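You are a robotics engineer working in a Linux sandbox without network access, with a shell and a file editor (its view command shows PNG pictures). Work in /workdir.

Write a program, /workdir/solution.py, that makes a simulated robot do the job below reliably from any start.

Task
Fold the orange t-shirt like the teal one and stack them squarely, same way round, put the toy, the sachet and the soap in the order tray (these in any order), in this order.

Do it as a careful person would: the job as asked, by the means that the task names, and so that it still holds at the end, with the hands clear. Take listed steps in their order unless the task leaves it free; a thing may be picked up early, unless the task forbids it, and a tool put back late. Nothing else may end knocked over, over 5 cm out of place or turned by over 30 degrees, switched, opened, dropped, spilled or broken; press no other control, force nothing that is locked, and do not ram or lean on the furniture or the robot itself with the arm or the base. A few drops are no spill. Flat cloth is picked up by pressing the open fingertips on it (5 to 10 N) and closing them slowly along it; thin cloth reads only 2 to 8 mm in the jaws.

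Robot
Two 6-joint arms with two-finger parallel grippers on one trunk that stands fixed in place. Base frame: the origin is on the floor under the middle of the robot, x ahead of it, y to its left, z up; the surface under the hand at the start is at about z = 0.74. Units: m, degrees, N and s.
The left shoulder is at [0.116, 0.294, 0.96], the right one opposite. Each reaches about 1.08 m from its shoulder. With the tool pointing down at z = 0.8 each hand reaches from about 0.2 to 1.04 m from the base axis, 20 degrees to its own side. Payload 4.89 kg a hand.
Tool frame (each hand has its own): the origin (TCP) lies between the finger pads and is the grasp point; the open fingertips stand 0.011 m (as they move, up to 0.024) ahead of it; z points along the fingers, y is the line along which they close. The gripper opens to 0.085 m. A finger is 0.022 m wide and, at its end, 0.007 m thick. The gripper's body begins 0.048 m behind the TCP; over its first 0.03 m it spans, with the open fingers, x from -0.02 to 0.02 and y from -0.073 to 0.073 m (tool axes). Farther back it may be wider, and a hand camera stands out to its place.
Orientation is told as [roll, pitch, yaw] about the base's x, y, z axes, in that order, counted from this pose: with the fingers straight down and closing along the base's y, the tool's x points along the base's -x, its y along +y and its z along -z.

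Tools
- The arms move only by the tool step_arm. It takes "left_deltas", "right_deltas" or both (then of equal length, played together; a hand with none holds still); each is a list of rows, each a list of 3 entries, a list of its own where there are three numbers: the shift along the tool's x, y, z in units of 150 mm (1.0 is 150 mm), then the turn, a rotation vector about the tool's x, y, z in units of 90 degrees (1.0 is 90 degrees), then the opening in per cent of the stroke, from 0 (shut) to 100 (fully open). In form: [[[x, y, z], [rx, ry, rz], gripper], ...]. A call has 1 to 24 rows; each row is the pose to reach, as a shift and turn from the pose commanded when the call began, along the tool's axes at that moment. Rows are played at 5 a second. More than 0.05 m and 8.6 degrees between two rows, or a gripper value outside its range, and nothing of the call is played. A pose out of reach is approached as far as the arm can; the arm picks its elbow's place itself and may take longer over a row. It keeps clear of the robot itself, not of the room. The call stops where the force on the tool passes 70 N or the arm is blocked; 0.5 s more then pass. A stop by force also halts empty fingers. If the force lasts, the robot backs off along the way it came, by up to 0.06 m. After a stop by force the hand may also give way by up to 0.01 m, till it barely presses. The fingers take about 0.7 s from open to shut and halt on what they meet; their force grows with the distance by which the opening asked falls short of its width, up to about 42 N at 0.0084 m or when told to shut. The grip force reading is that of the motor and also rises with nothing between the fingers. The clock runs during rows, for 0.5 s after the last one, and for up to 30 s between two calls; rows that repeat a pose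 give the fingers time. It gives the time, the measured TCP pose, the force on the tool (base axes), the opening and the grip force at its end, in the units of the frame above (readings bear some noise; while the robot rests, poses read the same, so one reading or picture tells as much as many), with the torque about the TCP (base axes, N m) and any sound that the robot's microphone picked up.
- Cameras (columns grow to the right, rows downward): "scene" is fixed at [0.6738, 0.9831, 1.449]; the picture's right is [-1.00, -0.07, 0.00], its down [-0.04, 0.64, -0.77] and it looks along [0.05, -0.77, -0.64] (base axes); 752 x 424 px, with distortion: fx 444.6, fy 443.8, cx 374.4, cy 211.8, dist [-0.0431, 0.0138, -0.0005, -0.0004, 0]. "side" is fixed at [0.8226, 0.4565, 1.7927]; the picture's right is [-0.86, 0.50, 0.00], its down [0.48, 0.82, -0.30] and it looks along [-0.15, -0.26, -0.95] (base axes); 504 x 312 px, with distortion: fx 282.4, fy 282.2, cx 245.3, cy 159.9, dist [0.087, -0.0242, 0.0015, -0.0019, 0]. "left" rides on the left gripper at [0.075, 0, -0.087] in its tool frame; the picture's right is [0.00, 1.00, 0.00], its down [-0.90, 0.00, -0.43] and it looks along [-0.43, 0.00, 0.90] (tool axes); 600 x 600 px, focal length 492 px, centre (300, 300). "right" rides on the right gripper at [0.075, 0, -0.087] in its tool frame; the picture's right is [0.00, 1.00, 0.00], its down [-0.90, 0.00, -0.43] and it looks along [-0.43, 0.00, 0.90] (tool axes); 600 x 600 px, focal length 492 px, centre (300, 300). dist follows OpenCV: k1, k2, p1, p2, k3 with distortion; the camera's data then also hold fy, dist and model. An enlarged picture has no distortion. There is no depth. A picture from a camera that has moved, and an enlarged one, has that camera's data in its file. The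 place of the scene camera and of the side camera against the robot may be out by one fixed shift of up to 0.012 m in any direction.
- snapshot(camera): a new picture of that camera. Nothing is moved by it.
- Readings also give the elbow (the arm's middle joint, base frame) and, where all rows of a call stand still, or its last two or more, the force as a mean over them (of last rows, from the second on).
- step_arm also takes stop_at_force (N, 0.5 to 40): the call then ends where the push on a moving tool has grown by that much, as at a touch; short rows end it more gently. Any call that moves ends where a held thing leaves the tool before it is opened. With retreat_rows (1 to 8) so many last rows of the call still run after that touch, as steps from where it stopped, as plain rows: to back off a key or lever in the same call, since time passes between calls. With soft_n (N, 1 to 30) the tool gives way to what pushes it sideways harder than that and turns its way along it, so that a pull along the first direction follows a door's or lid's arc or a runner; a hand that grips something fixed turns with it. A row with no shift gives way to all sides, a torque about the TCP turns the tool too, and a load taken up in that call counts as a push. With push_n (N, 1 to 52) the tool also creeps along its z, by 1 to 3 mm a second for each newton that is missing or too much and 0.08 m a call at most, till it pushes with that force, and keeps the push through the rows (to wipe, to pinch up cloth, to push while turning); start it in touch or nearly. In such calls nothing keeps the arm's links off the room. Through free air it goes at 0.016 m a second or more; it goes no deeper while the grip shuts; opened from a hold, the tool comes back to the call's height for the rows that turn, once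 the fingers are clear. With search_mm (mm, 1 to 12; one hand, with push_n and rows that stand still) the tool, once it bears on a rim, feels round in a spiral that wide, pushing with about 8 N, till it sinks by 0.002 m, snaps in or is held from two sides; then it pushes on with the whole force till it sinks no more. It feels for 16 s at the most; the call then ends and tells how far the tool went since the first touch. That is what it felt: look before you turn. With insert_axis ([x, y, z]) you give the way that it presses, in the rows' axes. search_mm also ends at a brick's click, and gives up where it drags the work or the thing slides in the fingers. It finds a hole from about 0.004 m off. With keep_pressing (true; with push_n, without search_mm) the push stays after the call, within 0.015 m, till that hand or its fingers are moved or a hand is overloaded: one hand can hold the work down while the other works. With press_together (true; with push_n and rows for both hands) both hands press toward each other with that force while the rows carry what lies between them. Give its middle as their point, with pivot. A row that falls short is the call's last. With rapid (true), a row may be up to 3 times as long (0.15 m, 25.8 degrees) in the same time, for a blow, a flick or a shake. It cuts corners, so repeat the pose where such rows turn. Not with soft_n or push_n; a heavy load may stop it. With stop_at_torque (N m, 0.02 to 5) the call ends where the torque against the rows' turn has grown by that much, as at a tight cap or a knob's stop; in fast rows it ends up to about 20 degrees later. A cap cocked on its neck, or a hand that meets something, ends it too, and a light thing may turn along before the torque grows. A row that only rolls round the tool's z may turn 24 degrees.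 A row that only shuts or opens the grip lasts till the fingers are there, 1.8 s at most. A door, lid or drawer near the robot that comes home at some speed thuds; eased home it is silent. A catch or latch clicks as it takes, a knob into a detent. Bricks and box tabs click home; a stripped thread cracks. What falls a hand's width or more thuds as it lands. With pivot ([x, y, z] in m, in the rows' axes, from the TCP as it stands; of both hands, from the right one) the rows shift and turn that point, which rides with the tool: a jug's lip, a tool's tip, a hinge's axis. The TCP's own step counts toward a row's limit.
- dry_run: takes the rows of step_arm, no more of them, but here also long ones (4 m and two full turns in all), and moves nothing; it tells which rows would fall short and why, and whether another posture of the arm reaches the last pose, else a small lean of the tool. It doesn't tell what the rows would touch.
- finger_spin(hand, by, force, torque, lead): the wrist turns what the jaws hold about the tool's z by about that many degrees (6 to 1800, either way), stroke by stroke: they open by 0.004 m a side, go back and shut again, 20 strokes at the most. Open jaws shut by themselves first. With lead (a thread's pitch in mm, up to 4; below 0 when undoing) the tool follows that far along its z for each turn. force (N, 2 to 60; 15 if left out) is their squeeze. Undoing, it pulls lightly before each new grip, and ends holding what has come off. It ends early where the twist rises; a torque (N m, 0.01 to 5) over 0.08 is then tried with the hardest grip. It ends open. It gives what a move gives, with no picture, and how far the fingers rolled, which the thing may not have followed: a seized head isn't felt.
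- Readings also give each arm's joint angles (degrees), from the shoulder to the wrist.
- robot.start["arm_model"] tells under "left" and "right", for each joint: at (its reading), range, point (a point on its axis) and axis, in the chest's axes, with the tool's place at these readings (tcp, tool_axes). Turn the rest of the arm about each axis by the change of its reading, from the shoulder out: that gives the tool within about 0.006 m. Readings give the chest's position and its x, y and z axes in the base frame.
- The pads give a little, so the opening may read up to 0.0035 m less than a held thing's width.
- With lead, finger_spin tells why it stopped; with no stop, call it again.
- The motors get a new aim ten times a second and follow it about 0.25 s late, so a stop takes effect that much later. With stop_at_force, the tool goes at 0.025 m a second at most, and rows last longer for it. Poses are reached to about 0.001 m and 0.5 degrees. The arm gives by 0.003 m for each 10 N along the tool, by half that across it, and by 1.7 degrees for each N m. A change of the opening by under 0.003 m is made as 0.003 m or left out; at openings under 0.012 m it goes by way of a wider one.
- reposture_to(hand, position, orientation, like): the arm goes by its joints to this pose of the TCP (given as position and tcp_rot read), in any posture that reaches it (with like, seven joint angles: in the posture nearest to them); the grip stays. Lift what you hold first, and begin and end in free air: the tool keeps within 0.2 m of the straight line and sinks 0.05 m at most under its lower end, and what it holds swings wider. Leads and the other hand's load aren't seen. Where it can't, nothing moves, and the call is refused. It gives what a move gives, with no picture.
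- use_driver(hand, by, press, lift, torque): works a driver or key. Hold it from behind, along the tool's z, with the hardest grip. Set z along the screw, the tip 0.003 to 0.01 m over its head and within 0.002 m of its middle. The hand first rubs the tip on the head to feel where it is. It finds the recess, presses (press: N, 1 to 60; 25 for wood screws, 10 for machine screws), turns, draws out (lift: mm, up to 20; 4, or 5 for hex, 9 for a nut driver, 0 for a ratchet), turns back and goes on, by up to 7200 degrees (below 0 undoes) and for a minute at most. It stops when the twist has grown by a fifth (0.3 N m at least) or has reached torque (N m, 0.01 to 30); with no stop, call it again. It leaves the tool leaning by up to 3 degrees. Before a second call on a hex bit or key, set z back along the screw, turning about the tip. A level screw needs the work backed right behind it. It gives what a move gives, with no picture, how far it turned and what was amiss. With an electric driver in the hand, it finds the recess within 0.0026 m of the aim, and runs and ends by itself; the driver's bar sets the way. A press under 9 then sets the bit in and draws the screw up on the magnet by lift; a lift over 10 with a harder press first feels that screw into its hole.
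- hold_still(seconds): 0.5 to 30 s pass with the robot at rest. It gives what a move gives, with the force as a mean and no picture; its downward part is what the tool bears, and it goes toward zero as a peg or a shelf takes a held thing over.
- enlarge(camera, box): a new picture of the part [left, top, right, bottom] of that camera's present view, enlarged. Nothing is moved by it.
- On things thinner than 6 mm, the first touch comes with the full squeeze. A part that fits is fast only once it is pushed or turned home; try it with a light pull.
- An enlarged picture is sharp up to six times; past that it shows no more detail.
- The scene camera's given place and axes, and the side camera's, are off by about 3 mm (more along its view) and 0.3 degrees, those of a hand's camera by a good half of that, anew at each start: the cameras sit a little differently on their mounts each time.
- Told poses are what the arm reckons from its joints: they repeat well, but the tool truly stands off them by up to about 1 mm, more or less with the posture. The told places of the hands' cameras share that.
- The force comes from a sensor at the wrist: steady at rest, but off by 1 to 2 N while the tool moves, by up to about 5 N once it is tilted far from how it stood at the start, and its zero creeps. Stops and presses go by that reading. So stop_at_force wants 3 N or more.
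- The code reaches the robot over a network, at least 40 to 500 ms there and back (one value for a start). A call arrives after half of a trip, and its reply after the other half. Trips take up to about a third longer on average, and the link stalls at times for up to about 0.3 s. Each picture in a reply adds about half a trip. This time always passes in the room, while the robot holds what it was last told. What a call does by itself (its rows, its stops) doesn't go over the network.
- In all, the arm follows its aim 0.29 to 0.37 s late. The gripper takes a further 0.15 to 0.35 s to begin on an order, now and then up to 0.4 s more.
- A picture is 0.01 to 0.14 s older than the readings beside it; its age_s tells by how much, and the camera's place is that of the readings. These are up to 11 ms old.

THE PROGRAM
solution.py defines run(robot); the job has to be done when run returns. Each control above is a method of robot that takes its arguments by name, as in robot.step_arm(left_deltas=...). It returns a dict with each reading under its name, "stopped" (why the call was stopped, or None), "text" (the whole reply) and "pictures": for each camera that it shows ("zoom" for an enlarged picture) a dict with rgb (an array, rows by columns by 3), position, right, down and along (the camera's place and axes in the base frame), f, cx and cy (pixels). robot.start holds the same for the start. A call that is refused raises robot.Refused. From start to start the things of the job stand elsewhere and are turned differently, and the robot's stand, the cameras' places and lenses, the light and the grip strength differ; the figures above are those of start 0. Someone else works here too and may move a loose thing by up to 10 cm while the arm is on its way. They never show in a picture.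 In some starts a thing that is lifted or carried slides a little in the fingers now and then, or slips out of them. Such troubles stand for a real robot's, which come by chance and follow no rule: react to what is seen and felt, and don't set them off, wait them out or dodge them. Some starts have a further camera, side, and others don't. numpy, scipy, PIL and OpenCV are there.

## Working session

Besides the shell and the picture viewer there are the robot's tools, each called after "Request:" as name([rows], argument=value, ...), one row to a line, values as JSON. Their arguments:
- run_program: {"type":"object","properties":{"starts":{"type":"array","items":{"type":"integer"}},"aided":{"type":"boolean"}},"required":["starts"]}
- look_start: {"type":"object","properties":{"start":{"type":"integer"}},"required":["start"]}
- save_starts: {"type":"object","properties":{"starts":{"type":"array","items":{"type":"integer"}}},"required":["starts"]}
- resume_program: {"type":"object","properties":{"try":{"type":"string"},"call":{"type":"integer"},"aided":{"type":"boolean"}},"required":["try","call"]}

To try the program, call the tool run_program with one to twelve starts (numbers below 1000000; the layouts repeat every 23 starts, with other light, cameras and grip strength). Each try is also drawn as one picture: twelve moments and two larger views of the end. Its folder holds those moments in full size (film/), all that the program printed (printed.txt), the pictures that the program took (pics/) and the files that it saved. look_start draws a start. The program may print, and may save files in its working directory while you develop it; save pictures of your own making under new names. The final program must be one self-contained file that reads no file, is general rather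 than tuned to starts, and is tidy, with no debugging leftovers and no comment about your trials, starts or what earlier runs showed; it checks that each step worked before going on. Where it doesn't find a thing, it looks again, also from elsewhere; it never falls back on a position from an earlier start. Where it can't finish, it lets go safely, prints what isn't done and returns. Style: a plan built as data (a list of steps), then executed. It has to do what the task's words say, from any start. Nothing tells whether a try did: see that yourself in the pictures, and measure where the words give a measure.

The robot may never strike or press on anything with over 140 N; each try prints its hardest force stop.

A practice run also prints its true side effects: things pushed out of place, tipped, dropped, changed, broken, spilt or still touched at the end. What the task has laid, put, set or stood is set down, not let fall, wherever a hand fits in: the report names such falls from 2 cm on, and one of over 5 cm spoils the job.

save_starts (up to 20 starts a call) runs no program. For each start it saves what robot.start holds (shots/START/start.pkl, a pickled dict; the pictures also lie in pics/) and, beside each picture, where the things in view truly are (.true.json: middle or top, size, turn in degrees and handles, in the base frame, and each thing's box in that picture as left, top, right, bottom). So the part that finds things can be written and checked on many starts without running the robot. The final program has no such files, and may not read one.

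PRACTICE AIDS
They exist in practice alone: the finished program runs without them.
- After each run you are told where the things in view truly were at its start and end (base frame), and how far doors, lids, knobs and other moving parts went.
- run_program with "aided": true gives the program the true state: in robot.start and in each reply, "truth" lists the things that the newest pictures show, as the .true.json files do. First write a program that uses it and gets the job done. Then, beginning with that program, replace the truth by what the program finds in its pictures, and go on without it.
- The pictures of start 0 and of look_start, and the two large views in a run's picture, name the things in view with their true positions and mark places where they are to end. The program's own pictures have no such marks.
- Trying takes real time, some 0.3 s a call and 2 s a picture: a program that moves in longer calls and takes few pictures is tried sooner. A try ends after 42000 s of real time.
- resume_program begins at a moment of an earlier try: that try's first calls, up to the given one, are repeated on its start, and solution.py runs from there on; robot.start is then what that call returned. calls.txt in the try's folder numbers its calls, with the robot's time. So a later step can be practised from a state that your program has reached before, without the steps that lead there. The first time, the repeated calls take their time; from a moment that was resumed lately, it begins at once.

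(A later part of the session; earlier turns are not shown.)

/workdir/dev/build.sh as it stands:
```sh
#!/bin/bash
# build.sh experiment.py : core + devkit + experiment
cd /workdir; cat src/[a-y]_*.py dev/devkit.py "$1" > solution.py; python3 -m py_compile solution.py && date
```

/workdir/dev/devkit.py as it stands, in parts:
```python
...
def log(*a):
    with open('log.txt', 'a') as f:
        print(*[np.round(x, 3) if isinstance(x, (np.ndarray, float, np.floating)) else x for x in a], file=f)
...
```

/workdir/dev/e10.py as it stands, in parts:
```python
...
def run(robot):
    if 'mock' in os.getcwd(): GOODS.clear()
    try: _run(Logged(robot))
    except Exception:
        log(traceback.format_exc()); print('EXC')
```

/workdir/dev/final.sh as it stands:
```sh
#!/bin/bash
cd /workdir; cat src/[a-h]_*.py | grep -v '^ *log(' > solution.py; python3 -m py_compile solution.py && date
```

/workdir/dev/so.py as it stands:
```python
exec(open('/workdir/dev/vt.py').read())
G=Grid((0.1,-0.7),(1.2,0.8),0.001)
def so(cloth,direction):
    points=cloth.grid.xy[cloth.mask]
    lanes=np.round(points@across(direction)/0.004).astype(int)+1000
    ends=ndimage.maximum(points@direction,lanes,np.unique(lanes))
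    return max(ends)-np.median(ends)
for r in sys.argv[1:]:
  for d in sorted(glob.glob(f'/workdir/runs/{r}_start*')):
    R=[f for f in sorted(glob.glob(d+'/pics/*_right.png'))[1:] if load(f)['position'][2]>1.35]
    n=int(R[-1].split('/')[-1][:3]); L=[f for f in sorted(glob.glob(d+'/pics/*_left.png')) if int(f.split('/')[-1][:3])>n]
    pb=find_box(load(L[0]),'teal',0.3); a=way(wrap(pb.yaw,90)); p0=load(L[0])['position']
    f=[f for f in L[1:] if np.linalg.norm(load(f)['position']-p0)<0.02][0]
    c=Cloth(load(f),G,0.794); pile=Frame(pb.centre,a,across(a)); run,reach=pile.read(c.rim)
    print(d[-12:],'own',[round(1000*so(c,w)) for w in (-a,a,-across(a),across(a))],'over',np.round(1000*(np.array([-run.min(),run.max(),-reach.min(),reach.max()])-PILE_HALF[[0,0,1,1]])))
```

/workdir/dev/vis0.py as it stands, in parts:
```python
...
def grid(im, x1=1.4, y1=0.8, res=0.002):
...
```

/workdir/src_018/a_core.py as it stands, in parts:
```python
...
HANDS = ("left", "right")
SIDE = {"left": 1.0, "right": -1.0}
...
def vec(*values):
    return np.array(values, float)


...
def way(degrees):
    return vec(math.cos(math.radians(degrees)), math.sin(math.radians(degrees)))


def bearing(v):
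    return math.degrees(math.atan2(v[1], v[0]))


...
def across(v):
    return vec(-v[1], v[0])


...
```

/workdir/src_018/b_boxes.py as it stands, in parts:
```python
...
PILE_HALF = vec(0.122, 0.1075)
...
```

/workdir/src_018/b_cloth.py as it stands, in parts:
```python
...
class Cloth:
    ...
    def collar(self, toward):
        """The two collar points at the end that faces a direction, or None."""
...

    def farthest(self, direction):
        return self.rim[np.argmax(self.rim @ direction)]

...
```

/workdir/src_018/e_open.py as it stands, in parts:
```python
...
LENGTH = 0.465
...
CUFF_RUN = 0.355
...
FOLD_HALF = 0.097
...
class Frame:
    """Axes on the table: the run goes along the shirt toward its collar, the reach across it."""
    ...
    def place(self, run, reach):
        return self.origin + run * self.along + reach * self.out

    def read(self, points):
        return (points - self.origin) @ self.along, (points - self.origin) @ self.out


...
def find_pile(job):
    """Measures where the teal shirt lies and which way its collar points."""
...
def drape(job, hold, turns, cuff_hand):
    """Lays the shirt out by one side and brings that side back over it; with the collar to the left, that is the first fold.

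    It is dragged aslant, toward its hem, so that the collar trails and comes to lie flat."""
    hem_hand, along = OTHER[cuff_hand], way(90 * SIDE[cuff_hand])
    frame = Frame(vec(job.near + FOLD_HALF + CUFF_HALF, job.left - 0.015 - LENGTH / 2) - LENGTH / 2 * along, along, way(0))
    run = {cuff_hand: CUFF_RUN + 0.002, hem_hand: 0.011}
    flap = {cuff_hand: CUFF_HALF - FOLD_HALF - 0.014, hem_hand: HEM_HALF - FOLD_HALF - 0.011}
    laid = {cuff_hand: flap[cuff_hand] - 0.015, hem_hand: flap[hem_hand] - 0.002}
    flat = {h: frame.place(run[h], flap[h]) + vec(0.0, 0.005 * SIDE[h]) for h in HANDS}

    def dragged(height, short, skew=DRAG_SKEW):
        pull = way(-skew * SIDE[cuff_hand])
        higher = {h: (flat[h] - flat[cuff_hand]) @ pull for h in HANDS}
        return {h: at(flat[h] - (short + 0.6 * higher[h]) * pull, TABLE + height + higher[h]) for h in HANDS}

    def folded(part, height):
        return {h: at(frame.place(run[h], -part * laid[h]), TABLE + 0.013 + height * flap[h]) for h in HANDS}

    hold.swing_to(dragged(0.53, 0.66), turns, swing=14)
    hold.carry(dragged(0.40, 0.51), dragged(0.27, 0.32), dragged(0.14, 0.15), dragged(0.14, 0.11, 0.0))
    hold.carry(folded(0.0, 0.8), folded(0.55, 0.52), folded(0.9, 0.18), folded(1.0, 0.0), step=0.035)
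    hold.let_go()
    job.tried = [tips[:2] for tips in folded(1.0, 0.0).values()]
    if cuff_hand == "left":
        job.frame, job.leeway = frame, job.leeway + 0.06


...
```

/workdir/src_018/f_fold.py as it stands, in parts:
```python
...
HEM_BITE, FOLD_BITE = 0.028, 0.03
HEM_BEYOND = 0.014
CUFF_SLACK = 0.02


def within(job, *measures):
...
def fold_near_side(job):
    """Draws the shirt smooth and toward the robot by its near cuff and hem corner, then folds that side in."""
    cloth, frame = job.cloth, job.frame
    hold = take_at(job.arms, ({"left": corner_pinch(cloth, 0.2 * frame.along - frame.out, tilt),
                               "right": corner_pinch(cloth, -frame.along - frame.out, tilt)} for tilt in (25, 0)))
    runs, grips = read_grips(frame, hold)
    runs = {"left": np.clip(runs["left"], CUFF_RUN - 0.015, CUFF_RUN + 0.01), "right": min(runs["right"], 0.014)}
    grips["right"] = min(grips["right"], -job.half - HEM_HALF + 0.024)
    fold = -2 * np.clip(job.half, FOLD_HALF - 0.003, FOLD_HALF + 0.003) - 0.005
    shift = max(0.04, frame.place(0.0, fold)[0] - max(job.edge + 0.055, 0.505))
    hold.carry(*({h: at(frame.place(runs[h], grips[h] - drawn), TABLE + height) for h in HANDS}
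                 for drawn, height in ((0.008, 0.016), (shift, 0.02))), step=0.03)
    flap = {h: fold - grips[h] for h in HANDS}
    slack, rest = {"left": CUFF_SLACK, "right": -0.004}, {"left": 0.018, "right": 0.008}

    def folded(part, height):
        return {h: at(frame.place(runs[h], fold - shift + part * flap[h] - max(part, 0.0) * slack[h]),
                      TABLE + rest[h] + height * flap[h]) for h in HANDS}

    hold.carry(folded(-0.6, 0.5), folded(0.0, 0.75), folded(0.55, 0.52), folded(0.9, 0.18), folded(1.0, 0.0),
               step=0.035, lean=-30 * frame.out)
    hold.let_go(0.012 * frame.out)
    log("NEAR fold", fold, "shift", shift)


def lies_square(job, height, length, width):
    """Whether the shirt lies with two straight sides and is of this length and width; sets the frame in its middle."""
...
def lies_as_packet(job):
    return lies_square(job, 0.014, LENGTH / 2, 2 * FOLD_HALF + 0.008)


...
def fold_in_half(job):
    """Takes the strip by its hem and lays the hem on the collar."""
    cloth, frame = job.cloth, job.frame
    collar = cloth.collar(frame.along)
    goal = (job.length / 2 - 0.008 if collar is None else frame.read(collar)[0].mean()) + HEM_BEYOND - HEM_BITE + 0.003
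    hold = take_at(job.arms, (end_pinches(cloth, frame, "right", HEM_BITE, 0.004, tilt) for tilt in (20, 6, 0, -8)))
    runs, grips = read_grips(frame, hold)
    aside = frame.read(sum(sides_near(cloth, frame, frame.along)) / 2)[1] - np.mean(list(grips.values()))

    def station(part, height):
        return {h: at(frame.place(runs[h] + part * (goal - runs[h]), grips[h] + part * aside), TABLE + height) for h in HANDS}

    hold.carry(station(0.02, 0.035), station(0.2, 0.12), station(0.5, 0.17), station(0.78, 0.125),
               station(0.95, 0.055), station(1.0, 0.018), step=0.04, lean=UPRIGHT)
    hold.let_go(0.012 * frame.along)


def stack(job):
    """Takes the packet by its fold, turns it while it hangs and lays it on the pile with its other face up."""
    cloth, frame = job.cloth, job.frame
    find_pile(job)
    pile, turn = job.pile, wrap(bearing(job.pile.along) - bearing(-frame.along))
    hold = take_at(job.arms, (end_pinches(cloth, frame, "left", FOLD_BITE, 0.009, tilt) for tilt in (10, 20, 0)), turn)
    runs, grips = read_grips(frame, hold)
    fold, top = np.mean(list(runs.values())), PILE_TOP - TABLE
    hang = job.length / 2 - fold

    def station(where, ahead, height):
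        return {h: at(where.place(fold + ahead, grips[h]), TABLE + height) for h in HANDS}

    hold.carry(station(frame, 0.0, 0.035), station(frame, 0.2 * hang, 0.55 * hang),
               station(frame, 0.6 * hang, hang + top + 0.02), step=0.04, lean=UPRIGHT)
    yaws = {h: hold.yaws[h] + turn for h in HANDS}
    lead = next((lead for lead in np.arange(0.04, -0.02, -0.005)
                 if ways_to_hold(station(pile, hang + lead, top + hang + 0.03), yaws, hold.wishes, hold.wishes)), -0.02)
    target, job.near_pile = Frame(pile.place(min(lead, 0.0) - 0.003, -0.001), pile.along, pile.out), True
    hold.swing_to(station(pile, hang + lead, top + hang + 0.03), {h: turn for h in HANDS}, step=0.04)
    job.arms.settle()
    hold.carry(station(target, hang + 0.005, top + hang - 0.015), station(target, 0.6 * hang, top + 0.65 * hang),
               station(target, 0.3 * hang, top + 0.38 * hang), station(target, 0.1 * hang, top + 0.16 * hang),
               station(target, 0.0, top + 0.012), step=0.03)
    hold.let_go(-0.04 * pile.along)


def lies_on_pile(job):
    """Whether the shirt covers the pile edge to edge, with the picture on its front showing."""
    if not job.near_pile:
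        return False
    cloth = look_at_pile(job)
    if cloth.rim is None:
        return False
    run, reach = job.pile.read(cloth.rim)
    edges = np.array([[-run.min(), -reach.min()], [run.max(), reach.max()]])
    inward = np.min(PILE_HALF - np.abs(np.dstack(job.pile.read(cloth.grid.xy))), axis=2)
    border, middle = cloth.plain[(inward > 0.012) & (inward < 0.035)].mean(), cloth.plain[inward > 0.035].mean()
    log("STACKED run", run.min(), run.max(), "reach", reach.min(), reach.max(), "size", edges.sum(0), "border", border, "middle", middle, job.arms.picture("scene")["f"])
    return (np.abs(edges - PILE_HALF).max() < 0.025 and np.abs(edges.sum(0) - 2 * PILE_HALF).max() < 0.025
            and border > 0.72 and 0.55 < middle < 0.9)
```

View /workdir/dev/t.png

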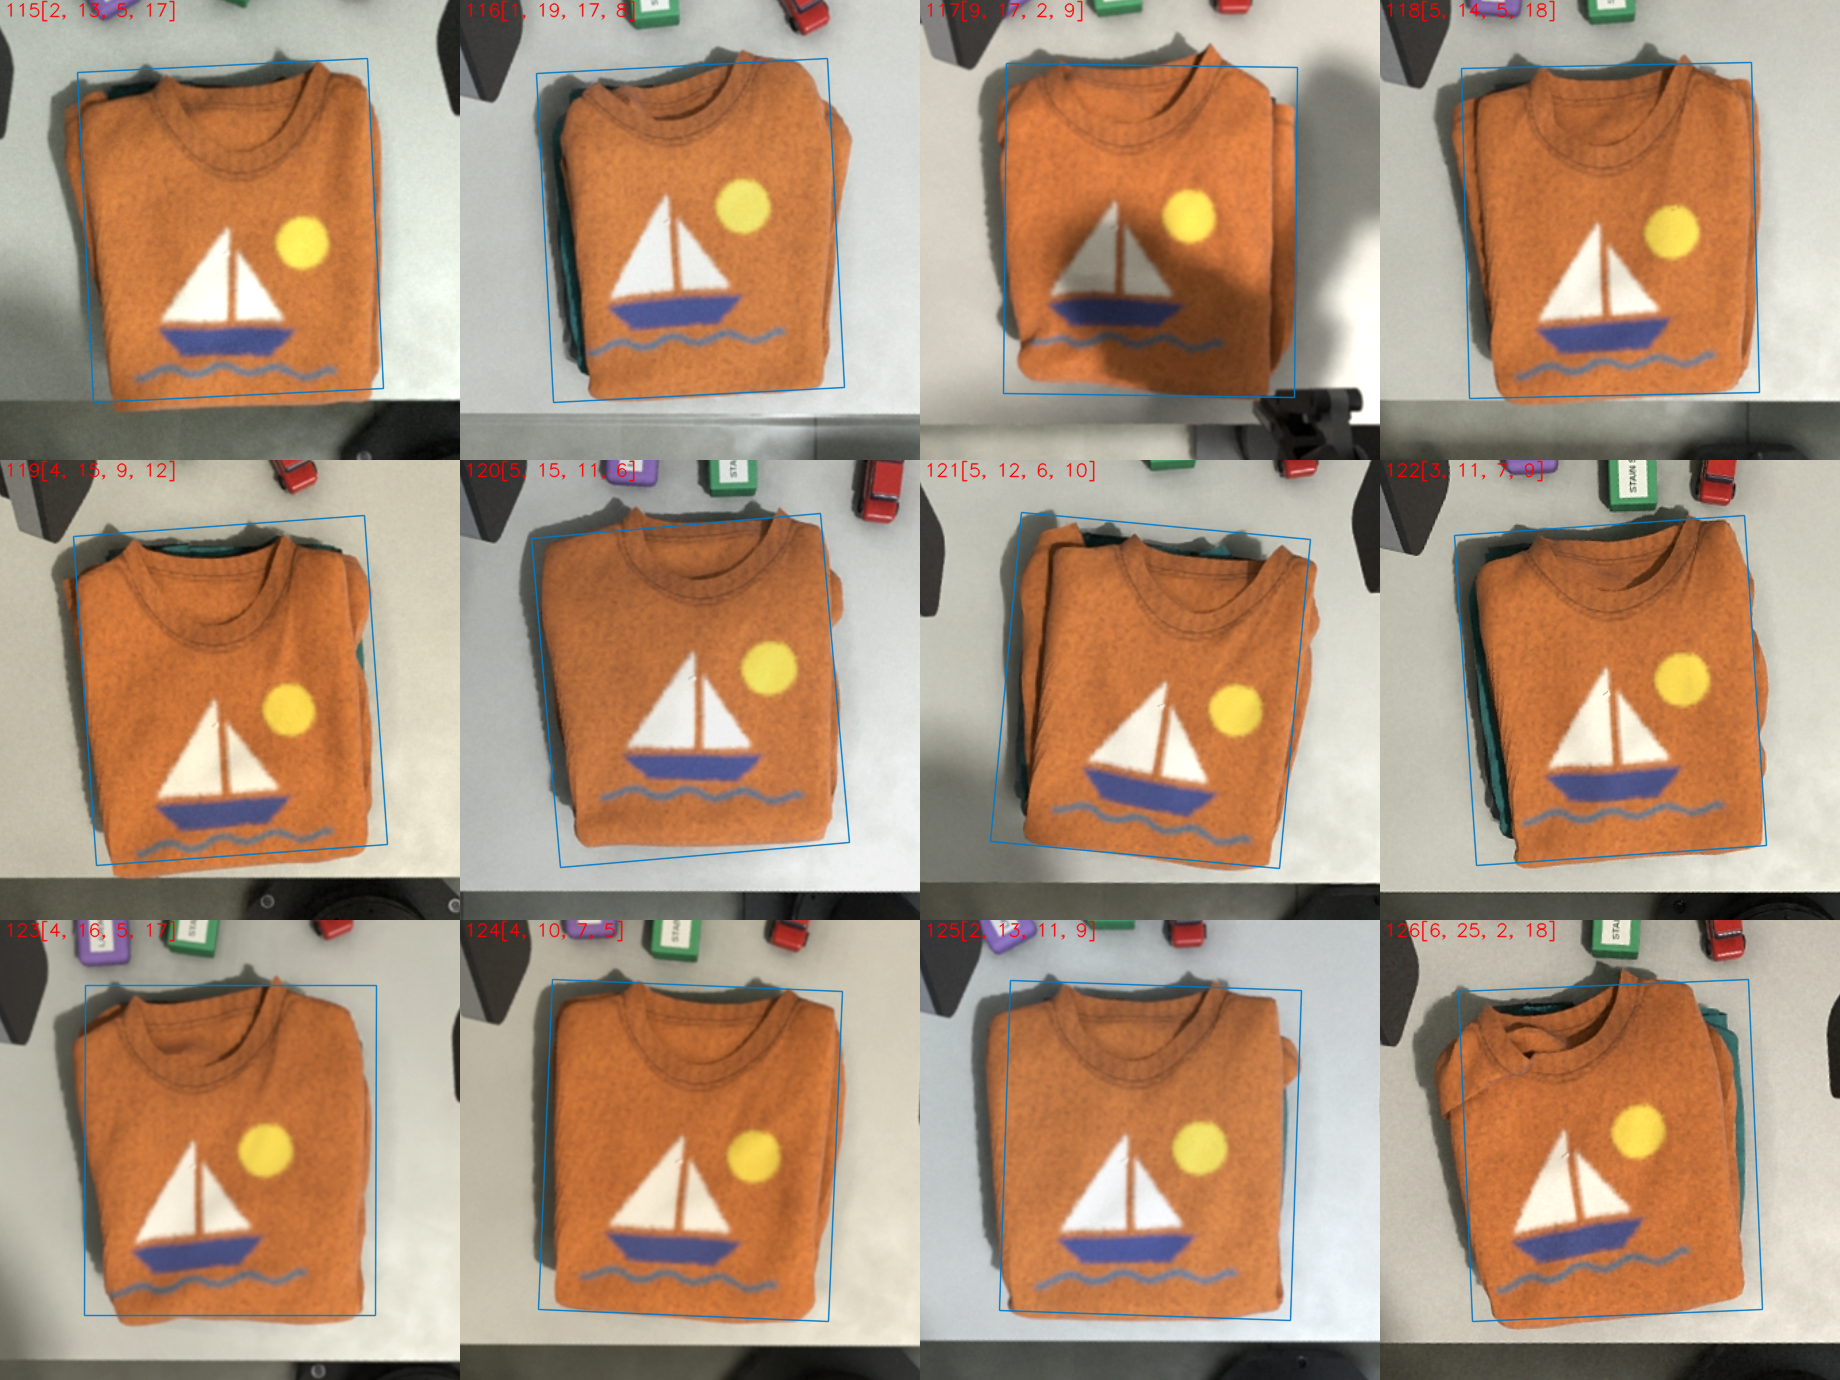

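```bash
cd /workdir; python3 - <<'EOF'
def sub(path, old, new):
    s=open(path).read(); assert s.count(old)==1,(path,old,s.count(old)); open(path,'w').write(s.replace(old,new))
f='src/f_fold.py'
sub(f,"HEM_BEYOND = 0.014\n","HEM_BEYOND = 0.032      # what the collar gains on the hem when the packet is turned over\n")
sub(f,"CUFF_SLACK = 0.02\n","CUFF_SLACK = 0.02\nEDGE_LIMIT, STICK_OUT_LIMIT = 0.025, 0.015\n")
sub(f,"lies_square(job, 0.014, LENGTH / 2, 2 * FOLD_HALF + 0.008)","lies_square(job, 0.014, (LENGTH + HEM_BEYOND) / 2, 2 * FOLD_HALF + 0.008)")
sub(f,'''    cloth, frame = job.cloth, job.frame
    find_pile(job)
''','''    cloth, length = job.cloth, job.length - HEM_BEYOND / 2
    frame = Frame(job.frame.place((length - job.length) / 2, 0.0), job.frame.along, job.frame.out)
    find_pile(job)
''')
sub(f,"    hang = job.length / 2 - fold\n","    hang = length / 2 - fold\n")
sub(f,"    target, job.near_pile = Frame(pile.place(min(lead, 0.0) - 0.003, -0.001), pile.along, pile.out), True\n",
      "    target = Frame(pile.place(min(lead, 0.0) - 0.003, -0.002), pile.along, pile.out)\n    job.near_pile, job.leeway = True, 1.0\n")
sub(f,'"""Whether the shirt covers the pile edge to edge, with the picture on its front showing."""','"""Whether the shirt covers the pile edge to edge, with nothing sticking out and the picture on its front showing."""')
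sub(f,'''    log("STACKED run",''','''    jutting = max(cloth.sticks_out(way(bearing(job.pile.along) + turn)) for turn in (0, 90, 180, 270))
    log("STACKED jut", jutting, "run",''')
sub(f,'''    return (np.abs(edges - PILE_HALF).max() < 0.025 and np.abs(edges.sum(0) - 2 * PILE_HALF).max() < 0.025
            and border > 0.72 and 0.55 < middle < 0.9)''','''    return (max(np.abs(edges - PILE_HALF).max(), np.abs(edges.sum(0) - 2 * PILE_HALF).max()) < EDGE_LIMIT
            and max((edges - PILE_HALF).max(), jutting) < STICK_OUT_LIMIT and border > 0.72 and 0.55 < middle < 0.9)''')
sub(f,'"""Takes the strip by its hem and lays the hem on the collar."""','"""Takes the strip by its hem and lays the hem over the collar."""')
sub('src/b_cloth.py','''    def farthest(self, direction):''','''    def sticks_out(self, direction):
        """How far the farthest bit stands out past most of the side that faces a direction."""
        points = self.grid.xy[self.mask]
        lanes, lane_of = np.unique(np.round(points @ across(direction) / 0.004), return_inverse=True)
        ends = ndimage.maximum(points @ direction, lane_of, np.arange(len(lanes)))
        return np.max(ends) - np.percentile(ends, 70)

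    def farthest(self, direction):''')
e='src/e_open.py'
sub(e,'''    run = {cuff_hand: CUFF_RUN + 0.002, hem_hand: 0.011}
''','''    run, taut = {cuff_hand: CUFF_RUN + 0.002, hem_hand: 0.016}, {cuff_hand: 0.005, hem_hand: -0.01}
''')
sub(e,"flat = {h: frame.place(run[h], flap[h]) + vec(0.0, 0.005 * SIDE[h]) for h in HANDS}","flat = {h: frame.place(run[h] + taut[h], flap[h]) for h in HANDS}")
EOF
diff -r src src_018; cat dev/e10.py; cat dev/m5.py | head -70
sed -i 's/round(1000\*so(c,w))/round(1000*c.sticks_out(w))/' dev/so.py; python3 dev/so.py 017 018
```

```text
diff -r src/b_cloth.py src_018/b_cloth.py
140,146d139
<     def sticks_out(self, direction):
<         """How far the farthest bit stands out past most of the side that faces a direction."""
<         points = self.grid.xy[self.mask]
<         lanes, lane_of = np.unique(np.round(points @ across(direction) / 0.004), return_inverse=True)
<         ends = ndimage.maximum(points @ direction, lane_of, np.arange(len(lanes)))
<         return np.max(ends) - np.percentile(ends, 70)
< 
diff -r src/e_open.py src_018/e_open.py
229c229
<     run, taut = {cuff_hand: CUFF_RUN + 0.002, hem_hand: 0.016}, {cuff_hand: 0.005, hem_hand: -0.01}
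---
>     run = {cuff_hand: CUFF_RUN + 0.002, hem_hand: 0.011}
232c232
<     flat = {h: frame.place(run[h] + taut[h], flap[h]) for h in HANDS}
---
>     flat = {h: frame.place(run[h], flap[h]) + vec(0.0, 0.005 * SIDE[h]) for h in HANDS}
diff -r src/f_fold.py src_018/f_fold.py
6c6
< HEM_BEYOND = 0.032      # what the collar gains on the hem when the packet is turned over
---
> HEM_BEYOND = 0.014
8d7
< EDGE_LIMIT, STICK_OUT_LIMIT = 0.025, 0.015
123c122
<     return lies_square(job, 0.014, (LENGTH + HEM_BEYOND) / 2, 2 * FOLD_HALF + 0.008)
---
>     return lies_square(job, 0.014, LENGTH / 2, 2 * FOLD_HALF + 0.008)
140c139
<     """Takes the strip by its hem and lays the hem over the collar."""
---
>     """Takes the strip by its hem and lays the hem on the collar."""
158,159c157
<     cloth, length = job.cloth, job.length - HEM_BEYOND / 2
<     frame = Frame(job.frame.place((length - job.length) / 2, 0.0), job.frame.along, job.frame.out)
---
>     cloth, frame = job.cloth, job.frame
165c163
<     hang = length / 2 - fold
---
>     hang = job.length / 2 - fold
175,176c173
<     target = Frame(pile.place(min(lead, 0.0) - 0.003, -0.002), pile.along, pile.out)
<     job.near_pile, job.leeway = True, 1.0
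---
>     target, job.near_pile = Frame(pile.place(min(lead, 0.0) - 0.003, -0.001), pile.along, pile.out), True
186c183
<     """Whether the shirt covers the pile edge to edge, with nothing sticking out and the picture on its front showing."""
---
>     """Whether the shirt covers the pile edge to edge, with the picture on its front showing."""
196,199c193,195
<     jutting = max(cloth.sticks_out(way(bearing(job.pile.along) + turn)) for turn in (0, 90, 180, 270))
<     log("STACKED jut", jutting, "run", run.min(), run.max(), "reach", reach.min(), reach.max(), "size", edges.sum(0), "border", border, "middle", middle, job.arms.picture("scene")["f"])
<     return (max(np.abs(edges - PILE_HALF).max(), np.abs(edges.sum(0) - 2 * PILE_HALF).max()) < EDGE_LIMIT
<             and max((edges - PILE_HALF).max(), jutting) < STICK_OUT_LIMIT and border > 0.72 and 0.55 < middle < 0.9)
---
>     log("STACKED run", run.min(), run.max(), "reach", reach.min(), reach.max(), "size", edges.sum(0), "border", border, "middle", middle, job.arms.picture("scene")["f"])
>     return (np.abs(edges - PILE_HALF).max() < 0.025 and np.abs(edges.sum(0) - 2 * PILE_HALF).max() < 0.025
>             and border > 0.72 and 0.55 < middle < 0.9)
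_run = run; _plan = build_plan
def build_plan():
    p = _plan(); p[1] = p[1]._replace(tries=10); p[4] = p[4]._replace(tries=1); return p
def run(robot):
    if 'mock' in os.getcwd(): GOODS.clear()
    try: _run(Logged(robot))
    except Exception:
        log(traceback.format_exc()); print('EXC')
# whole pipeline on a kinematic mock with drawn pictures; args: start[:dx:dy]
import sys; sys.path.insert(0,'/workdir/dev')
from mock import *
import cv2,re
def camera(m,h):
    a=m.a[h]; n=lambda v:np.array(v)/np.linalg.norm(v)
    return dict(position=m.p[h]+a@np.array([0.075,0,-0.087]),right=a@np.array([0,1.,0]),down=a@n([-.9,0,-.43]),along=a@n([-.43,0,.9]),f=492.,cx=300.,cy=300.,rgb=np.full((600,600,3),170,np.uint8))
def draw(ns,p,poly,z,col):
    poly=np.vstack([np.linspace(a,b,8,endpoint=False) for a,b in zip(poly,np.roll(poly,-1,0))])
    u,v,d=ns['project'](p,np.c_[poly,np.full(len(poly),z)]); k=d>0.02
    if k.sum()>2: cv2.fillPoly(p['rgb'],[np.clip(np.c_[u,v][k]*8,-1e5,1e5).astype(np.int32)],col,cv2.LINE_AA,3)
half=[(0.445,0),(0.451,0.035),(0.465,0.056),(0.415,0.17),(0.36,0.264),(0.267,0.218),(0.28,0.178),(0,0.173)]
def shirt(far=1,near=1):
    def side(f): return half if f else half[:3]+[(0.445,0.097),(0,0.097)]
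    return np.array(side(far)+[(t,-l) for t,l in side(near)[:0:-1]])
def main(arg):
    a=arg.split(':'); st=int(a[0])
    ns=setup(st); S=dict(poly=None,stage='heap')
    way,across,vec=ns['way'],ns['across'],ns['vec']
    def wrapf(name,after):
        f=ns[name]
        def g(*a,**k):
            r=f(*a,**k); after(*a,**k); return r
        ns[name]=g
    def put(P,o,a,n): S['poly']=o+P[:,:1]*a+P[:,1:]*n
    def after_spread(J,hold,turns,cuff_hand):
        kind="shoulders" if cuff_hand else "corners"
        L,R=J.tried; m.taut=0.32
        if kind=='corners' and os.environ.get('MIRROR'):
            S['stage']='r1'; put(shirt(0,1),vec(J.near+0.264,J.left-0.015),way(-90),way(0)); S['poly'][3:5]+=0; ns['shoulder_holds_']=ns['shoulder_holds']; ns['shoulder_holds']=lambda *a:iter(()); S['m']=1
        elif kind=='corners':
            a=way(90); S['stage']='r1'
            P=np.array(half[:3]+[(0,0.056)]+[(t,-l) for t,l in half[:0:-1]]); put(P,L-0.465*a-0.056*way(0),a,way(0))
        else:
            a=way(18); n=way(108); put(shirt(1,0),L-0.35*a-0.25*n,a,n); S['stage']='r2'
    wrapf('spread',after_spread)
    def after_drape(J,hold,turns,cuff_hand):
        if cuff_hand=='right':
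            ns['shoulder_holds']=ns['shoulder_holds_']
            put(shirt(0,1),vec(J.near+0.264,J.left-0.015),way(-90),way(0)); S['stage']='r2'; return
        f=J.frame; S['f']=(f.origin-0.097*f.out,f.along,f.out); put(shirt(0,1),*S['f']); S['stage']='d'
    wrapf('drape',after_drape)
    lg=ns['Hold'].let_go
    def let_go(hold,*a):
        o,al,n=S.get('f',(0,0,0)); T=hold.tips(); lg(hold,*a)
        if S['stage']=='d':
            S['f']=(o+((T['right'][:2]-o)@n+0.045)*n,al,n); put(shirt(0,0),*S['f']); S['stage']='strip'
        elif S['stage']=='strip':
            P=np.array([(0.232,-.1),(0.232,.1),(.465,.1),(.465,-.1)]); put(P,*S['f']); S['stage']='packet'
        elif S['stage']=='packet': S['stage']='stacked'
    ns['Hold'].let_go=let_go
    def pic(m,cam):
        if cam=='scene': return camera(m,'left')
        p=camera(m,cam); th={t['name']:t for t in m.start['truth']}
        def rect(t,l,w,yaw):
            c=np.array(t.get('centre',t.get('top'))[:2]) if len(a)==1 else np.array(a[1:3],float); e=way(yaw)*l/2; b=across(way(yaw))*w/2; return np.array([c+e+b,c+e-b,c-e-b,c-e+b])
        t=th['folded teal t-shirt']; draw(ns,p,rect(t,.23,.205,t['yaw']+90),0.771,(40,130,130))
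        if S['poly'] is None:
            c=np.array(th['orange t-shirt']['centre'][:2]); 
            if len(a)>1: c[0]+=float(a[1])-t.get('centre',t.get('top'))[0]
            S['poly']=c+np.array([(0.1,0.1),(0.05,-0.02),(-0.02,-0.1),(-0.1,-0.05),(-0.05,0.08)])
        if S['stage']=='stacked': draw(ns,p,rect(t,.24,.21,t['yaw']+90),0.795,(200,100,40)); draw(ns,p,rect(t,.08,.08,t['yaw']+90),0.795,(230,230,230)); return p
        draw(ns,p,S['poly'],0.743,(200,100,40))
        if S['stage'] in('r1','r2'): c=S['poly'].mean(0); draw(ns,p,c+0.02*np.array([(1,1),(1,-1),(-1,-1),(-1,1)]),0.743,(230,230,230))
        return p
    m=Mock(st,pic,ns); ns['run'](m)
    L=[l for l in open('log.txt') if not l.startswith(('DRY','   TR'))]
    if len(sys.argv)==2: print(''.join(l[:230].rstrip()+'\n' for l in L if 'snapshot' not in l))
    else:
        for l in L:
017_start115 own [2, 10, 3, 8] over [10. -3.  6. 12.]
017_start116 own [1, 11, 12, 5] over [  1.   6.  13. -16.]
017_start117 own [3, 13, 1, 5] over [ 1. 13.  0.  7.]
017_start118 own [3, 12, 1, 10] over [5. 3. 3. 8.]
017_start119 own [4, 11, 8, 9] over [12. -7.  1. 10.]
017_start120 own [2, 13, 9, 4] over [-4. 14. 10. -3.]
017_start121 own [3, 8, 4, 6] over [ 4. -6. 11. -4.]
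017_start122 own [2, 8, 6, 4] over [  4.   1.   8. -14.]
017_start123 own [2, 13, 3, 7] over [ 7.  4. -5.  9.]
017_start124 own [2, 8, 3, 3] over [ 4.  0.  4. -3.]
017_start125 own [1, 10, 10, 4] over [ 4.  2. -0. 16.]
017_start126 own [4, 15, 1, 11] over [  6.  10. -14.  20.]
/018_start12 own [1, 11, 4, 7] over [ 5.  2. -1. 16.]
/018_start13 own [1, 9, 5, 2] over [2. 1. 1. 6.]
/018_start14 own [2, 8, 6, 1] over [ 0.  3. 11. -1.]
/018_start15 own [1, 10, 3, 3] over [ 1.  3.  8. 16.]
/018_start16 own [2, 12, 6, 1] over [ 3.  4.  8. -7.]
/018_start17 own [1, 12, 4, 3] over [-2. 10.  9.  5.]
/018_start18 own [1, 8, 5, 8] over [ 4. -1. -0. -3.]
/018_start19 own [1, 12, 6, 5] over [ 7.  2. 14. -5.]
/018_start20 own [1, 13, 3, 10] over [ 9. -2.  5. 12.]
/018_start21 own [2, 8, 5, 3] over [-5.  8. 12.  0.]
/018_start22 own [3, 14, 1, 4] over [-0. 13.  3. -3.]
```

```bash
cd /workdir; dev/build.sh dev/e10.py; ls shots | tr '\n' ' '; timeout 560 python3 dev/m5.py 0 1 2 3 4 5 6 8 10 19 16 15 2>&1 | cut -c1-200 | tail -70
```

```text
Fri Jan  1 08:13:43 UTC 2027
0 1 10 11 2 23 25 27 28 3 30 31 32 34 4 46 48 5 50 51 53 54 55 57 6 69 7 71 73 74 8 9 all done
S0; S1; HOLD cornersN ; S1; HOLD flankl ; S2; S3; S4; 
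== 0 104
all done
S0; S1; HOLD cornersN ; S1; HOLD flankl ; S2; S3; S4; 
== 1 105
all done
S0; S1; HOLD cornersN ; S1; HOLD flankl ; S2; S3; S4; 
   [65] 4r t=10 ['REACH left row 0 0.197 0.131 -66','REACH left row 1 0.197 0.133 -66']

== 2 106
all done
S0; S1; HOLD cornersN ; S1; HOLD flankl ; S2; S3; S4; 
== 3 103
all done
S0; S1; HOLD cornersN ; S1; HOLD flankl ; S2; S3; S4; 
== 4 104
all done
S0; S1; HOLD cornersN ; S1; HOLD flankl ; S2; S3; S4; 
   [65] 4r t=10 ['REACH left row 0 0.197 0.133 -65','REACH left row 1 0.197 0.135 -66']

== 5 106
all done
S0; S1; HOLD cornersN ; S1; HOLD flankl ; S2; S3; S4; 
== 6 104
all done
S0; S1; HOLD cornersN ; S1; HOLD flankl ; S2; S3; S4; 
== 8 103
all done
S0; S1; HOLD cornersN ; S1; HOLD flankl ; S2; S3; S4; 
== 10 103
Traceback (most recent call last):
  File "/workdir/dev/m5.py", line 76, in <module>
    for st in sys.argv[1:]: main(st)
                            ~~~~^^^^
  File "/workdir/dev/m5.py", line 66, in main
    m=Mock(st,pic,ns); ns['run'](m)
  File "/workdir/dev/mock.py", line 9, in __init__
    s.start=pickle.load(open(f'/workdir/shots/{start}/start.pkl','rb')); s.pic=pic; s.ns=ns
                        ~~~~^^^^^^^^^^^^^^^^^^^^^^^^^^^^^^^^^^^^^^^^^^
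FileNotFoundError: [Errno 2] No such file or directory: '/workdir/shots/19/start.pkl'
```

```bash
cd /workdir; timeout 560 python3 dev/m5.py 1:0.72:0.33 1:0.72:0.38 2:0.38:0.33 2:0.42:0.23 6:0.675:0.295 2>&1 | cut -c1-200 | tail -30
mv src src_new; cp -r src_018 src; dev/build.sh dev/e10.py; echo OLD; timeout 200 python3 dev/m5.py 2 5 2>&1 | cut -c1-200; rm -r src; mv src_new src; dev/final.sh; cp -r src src_019; cp solution.py dev/solution_019.py; python3 -m pyflakes solution.py 2>&1 | head; grep -c "log(" solution.py; awk 'length>130' solution.py | wc -l; grep -n "HEM_BEYOND" solution.py
```

```text
all done
S0; S1; HOLD cornersN ; S1; HOLD flankl ; S2; S3; S4; 
== 1:0.72:0.33 103
all done
S0; S1; HOLD cornersN ; S1; HOLD flankl ; S2; S3; S4; 
== 1:0.72:0.38 105
all done
S0; S1; HOLD cornersN ; S1; HOLD flankl ; S2; S3; S4; 
   [65] 4r t=10 ['REACH left row 0 0.197 0.131 -57','REACH left row 1 0.197 0.133 -57']

== 2:0.38:0.33 106
all done
S0; S1; HOLD cornersN ; S1; HOLD flankl ; S2; S3; S4; 
   [64] 4r t=99 ['REACH left row 0 0.197 0.134 87','REACH left row 1 0.197 0.136 85']

== 2:0.42:0.23 105
all done
S0; S1; HOLD cornersN ; S1; HOLD flankl ; S2; S3; S4; 
== 6:0.675:0.295 103
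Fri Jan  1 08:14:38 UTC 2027
OLD
all done
S0; S1; HOLD cornersN ; S1; HOLD flankl ; S2; S3; S4; 
   [65] 4r t=10 ['REACH left row 0 0.197 0.131 -66','REACH left row 1 0.197 0.133 -67']

== 2 107
all done
S0; S1; HOLD cornersN ; S1; HOLD flankl ; S2; S3; S4; 
   [65] 4r t=10 ['REACH left row 0 0.197 0.133 -65','REACH left row 1 0.197 0.135 -66']

== 5 106
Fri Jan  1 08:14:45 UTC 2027
python3.13: No module named pyflakes
2
0
1117:HEM_BEYOND = 0.032      # what the collar gains on the hem when the packet is turned over
1231:    return lies_square(job, 0.014, (LENGTH + HEM_BEYOND) / 2, 2 * FOLD_HALF + 0.008)
1251:    goal = (job.length / 2 - 0.008 if collar is None else frame.read(collar)[0].mean()) + HEM_BEYOND - HEM_BITE + 0.003
1266:    cloth, length = job.cloth, job.length - HEM_BEYOND / 2
```

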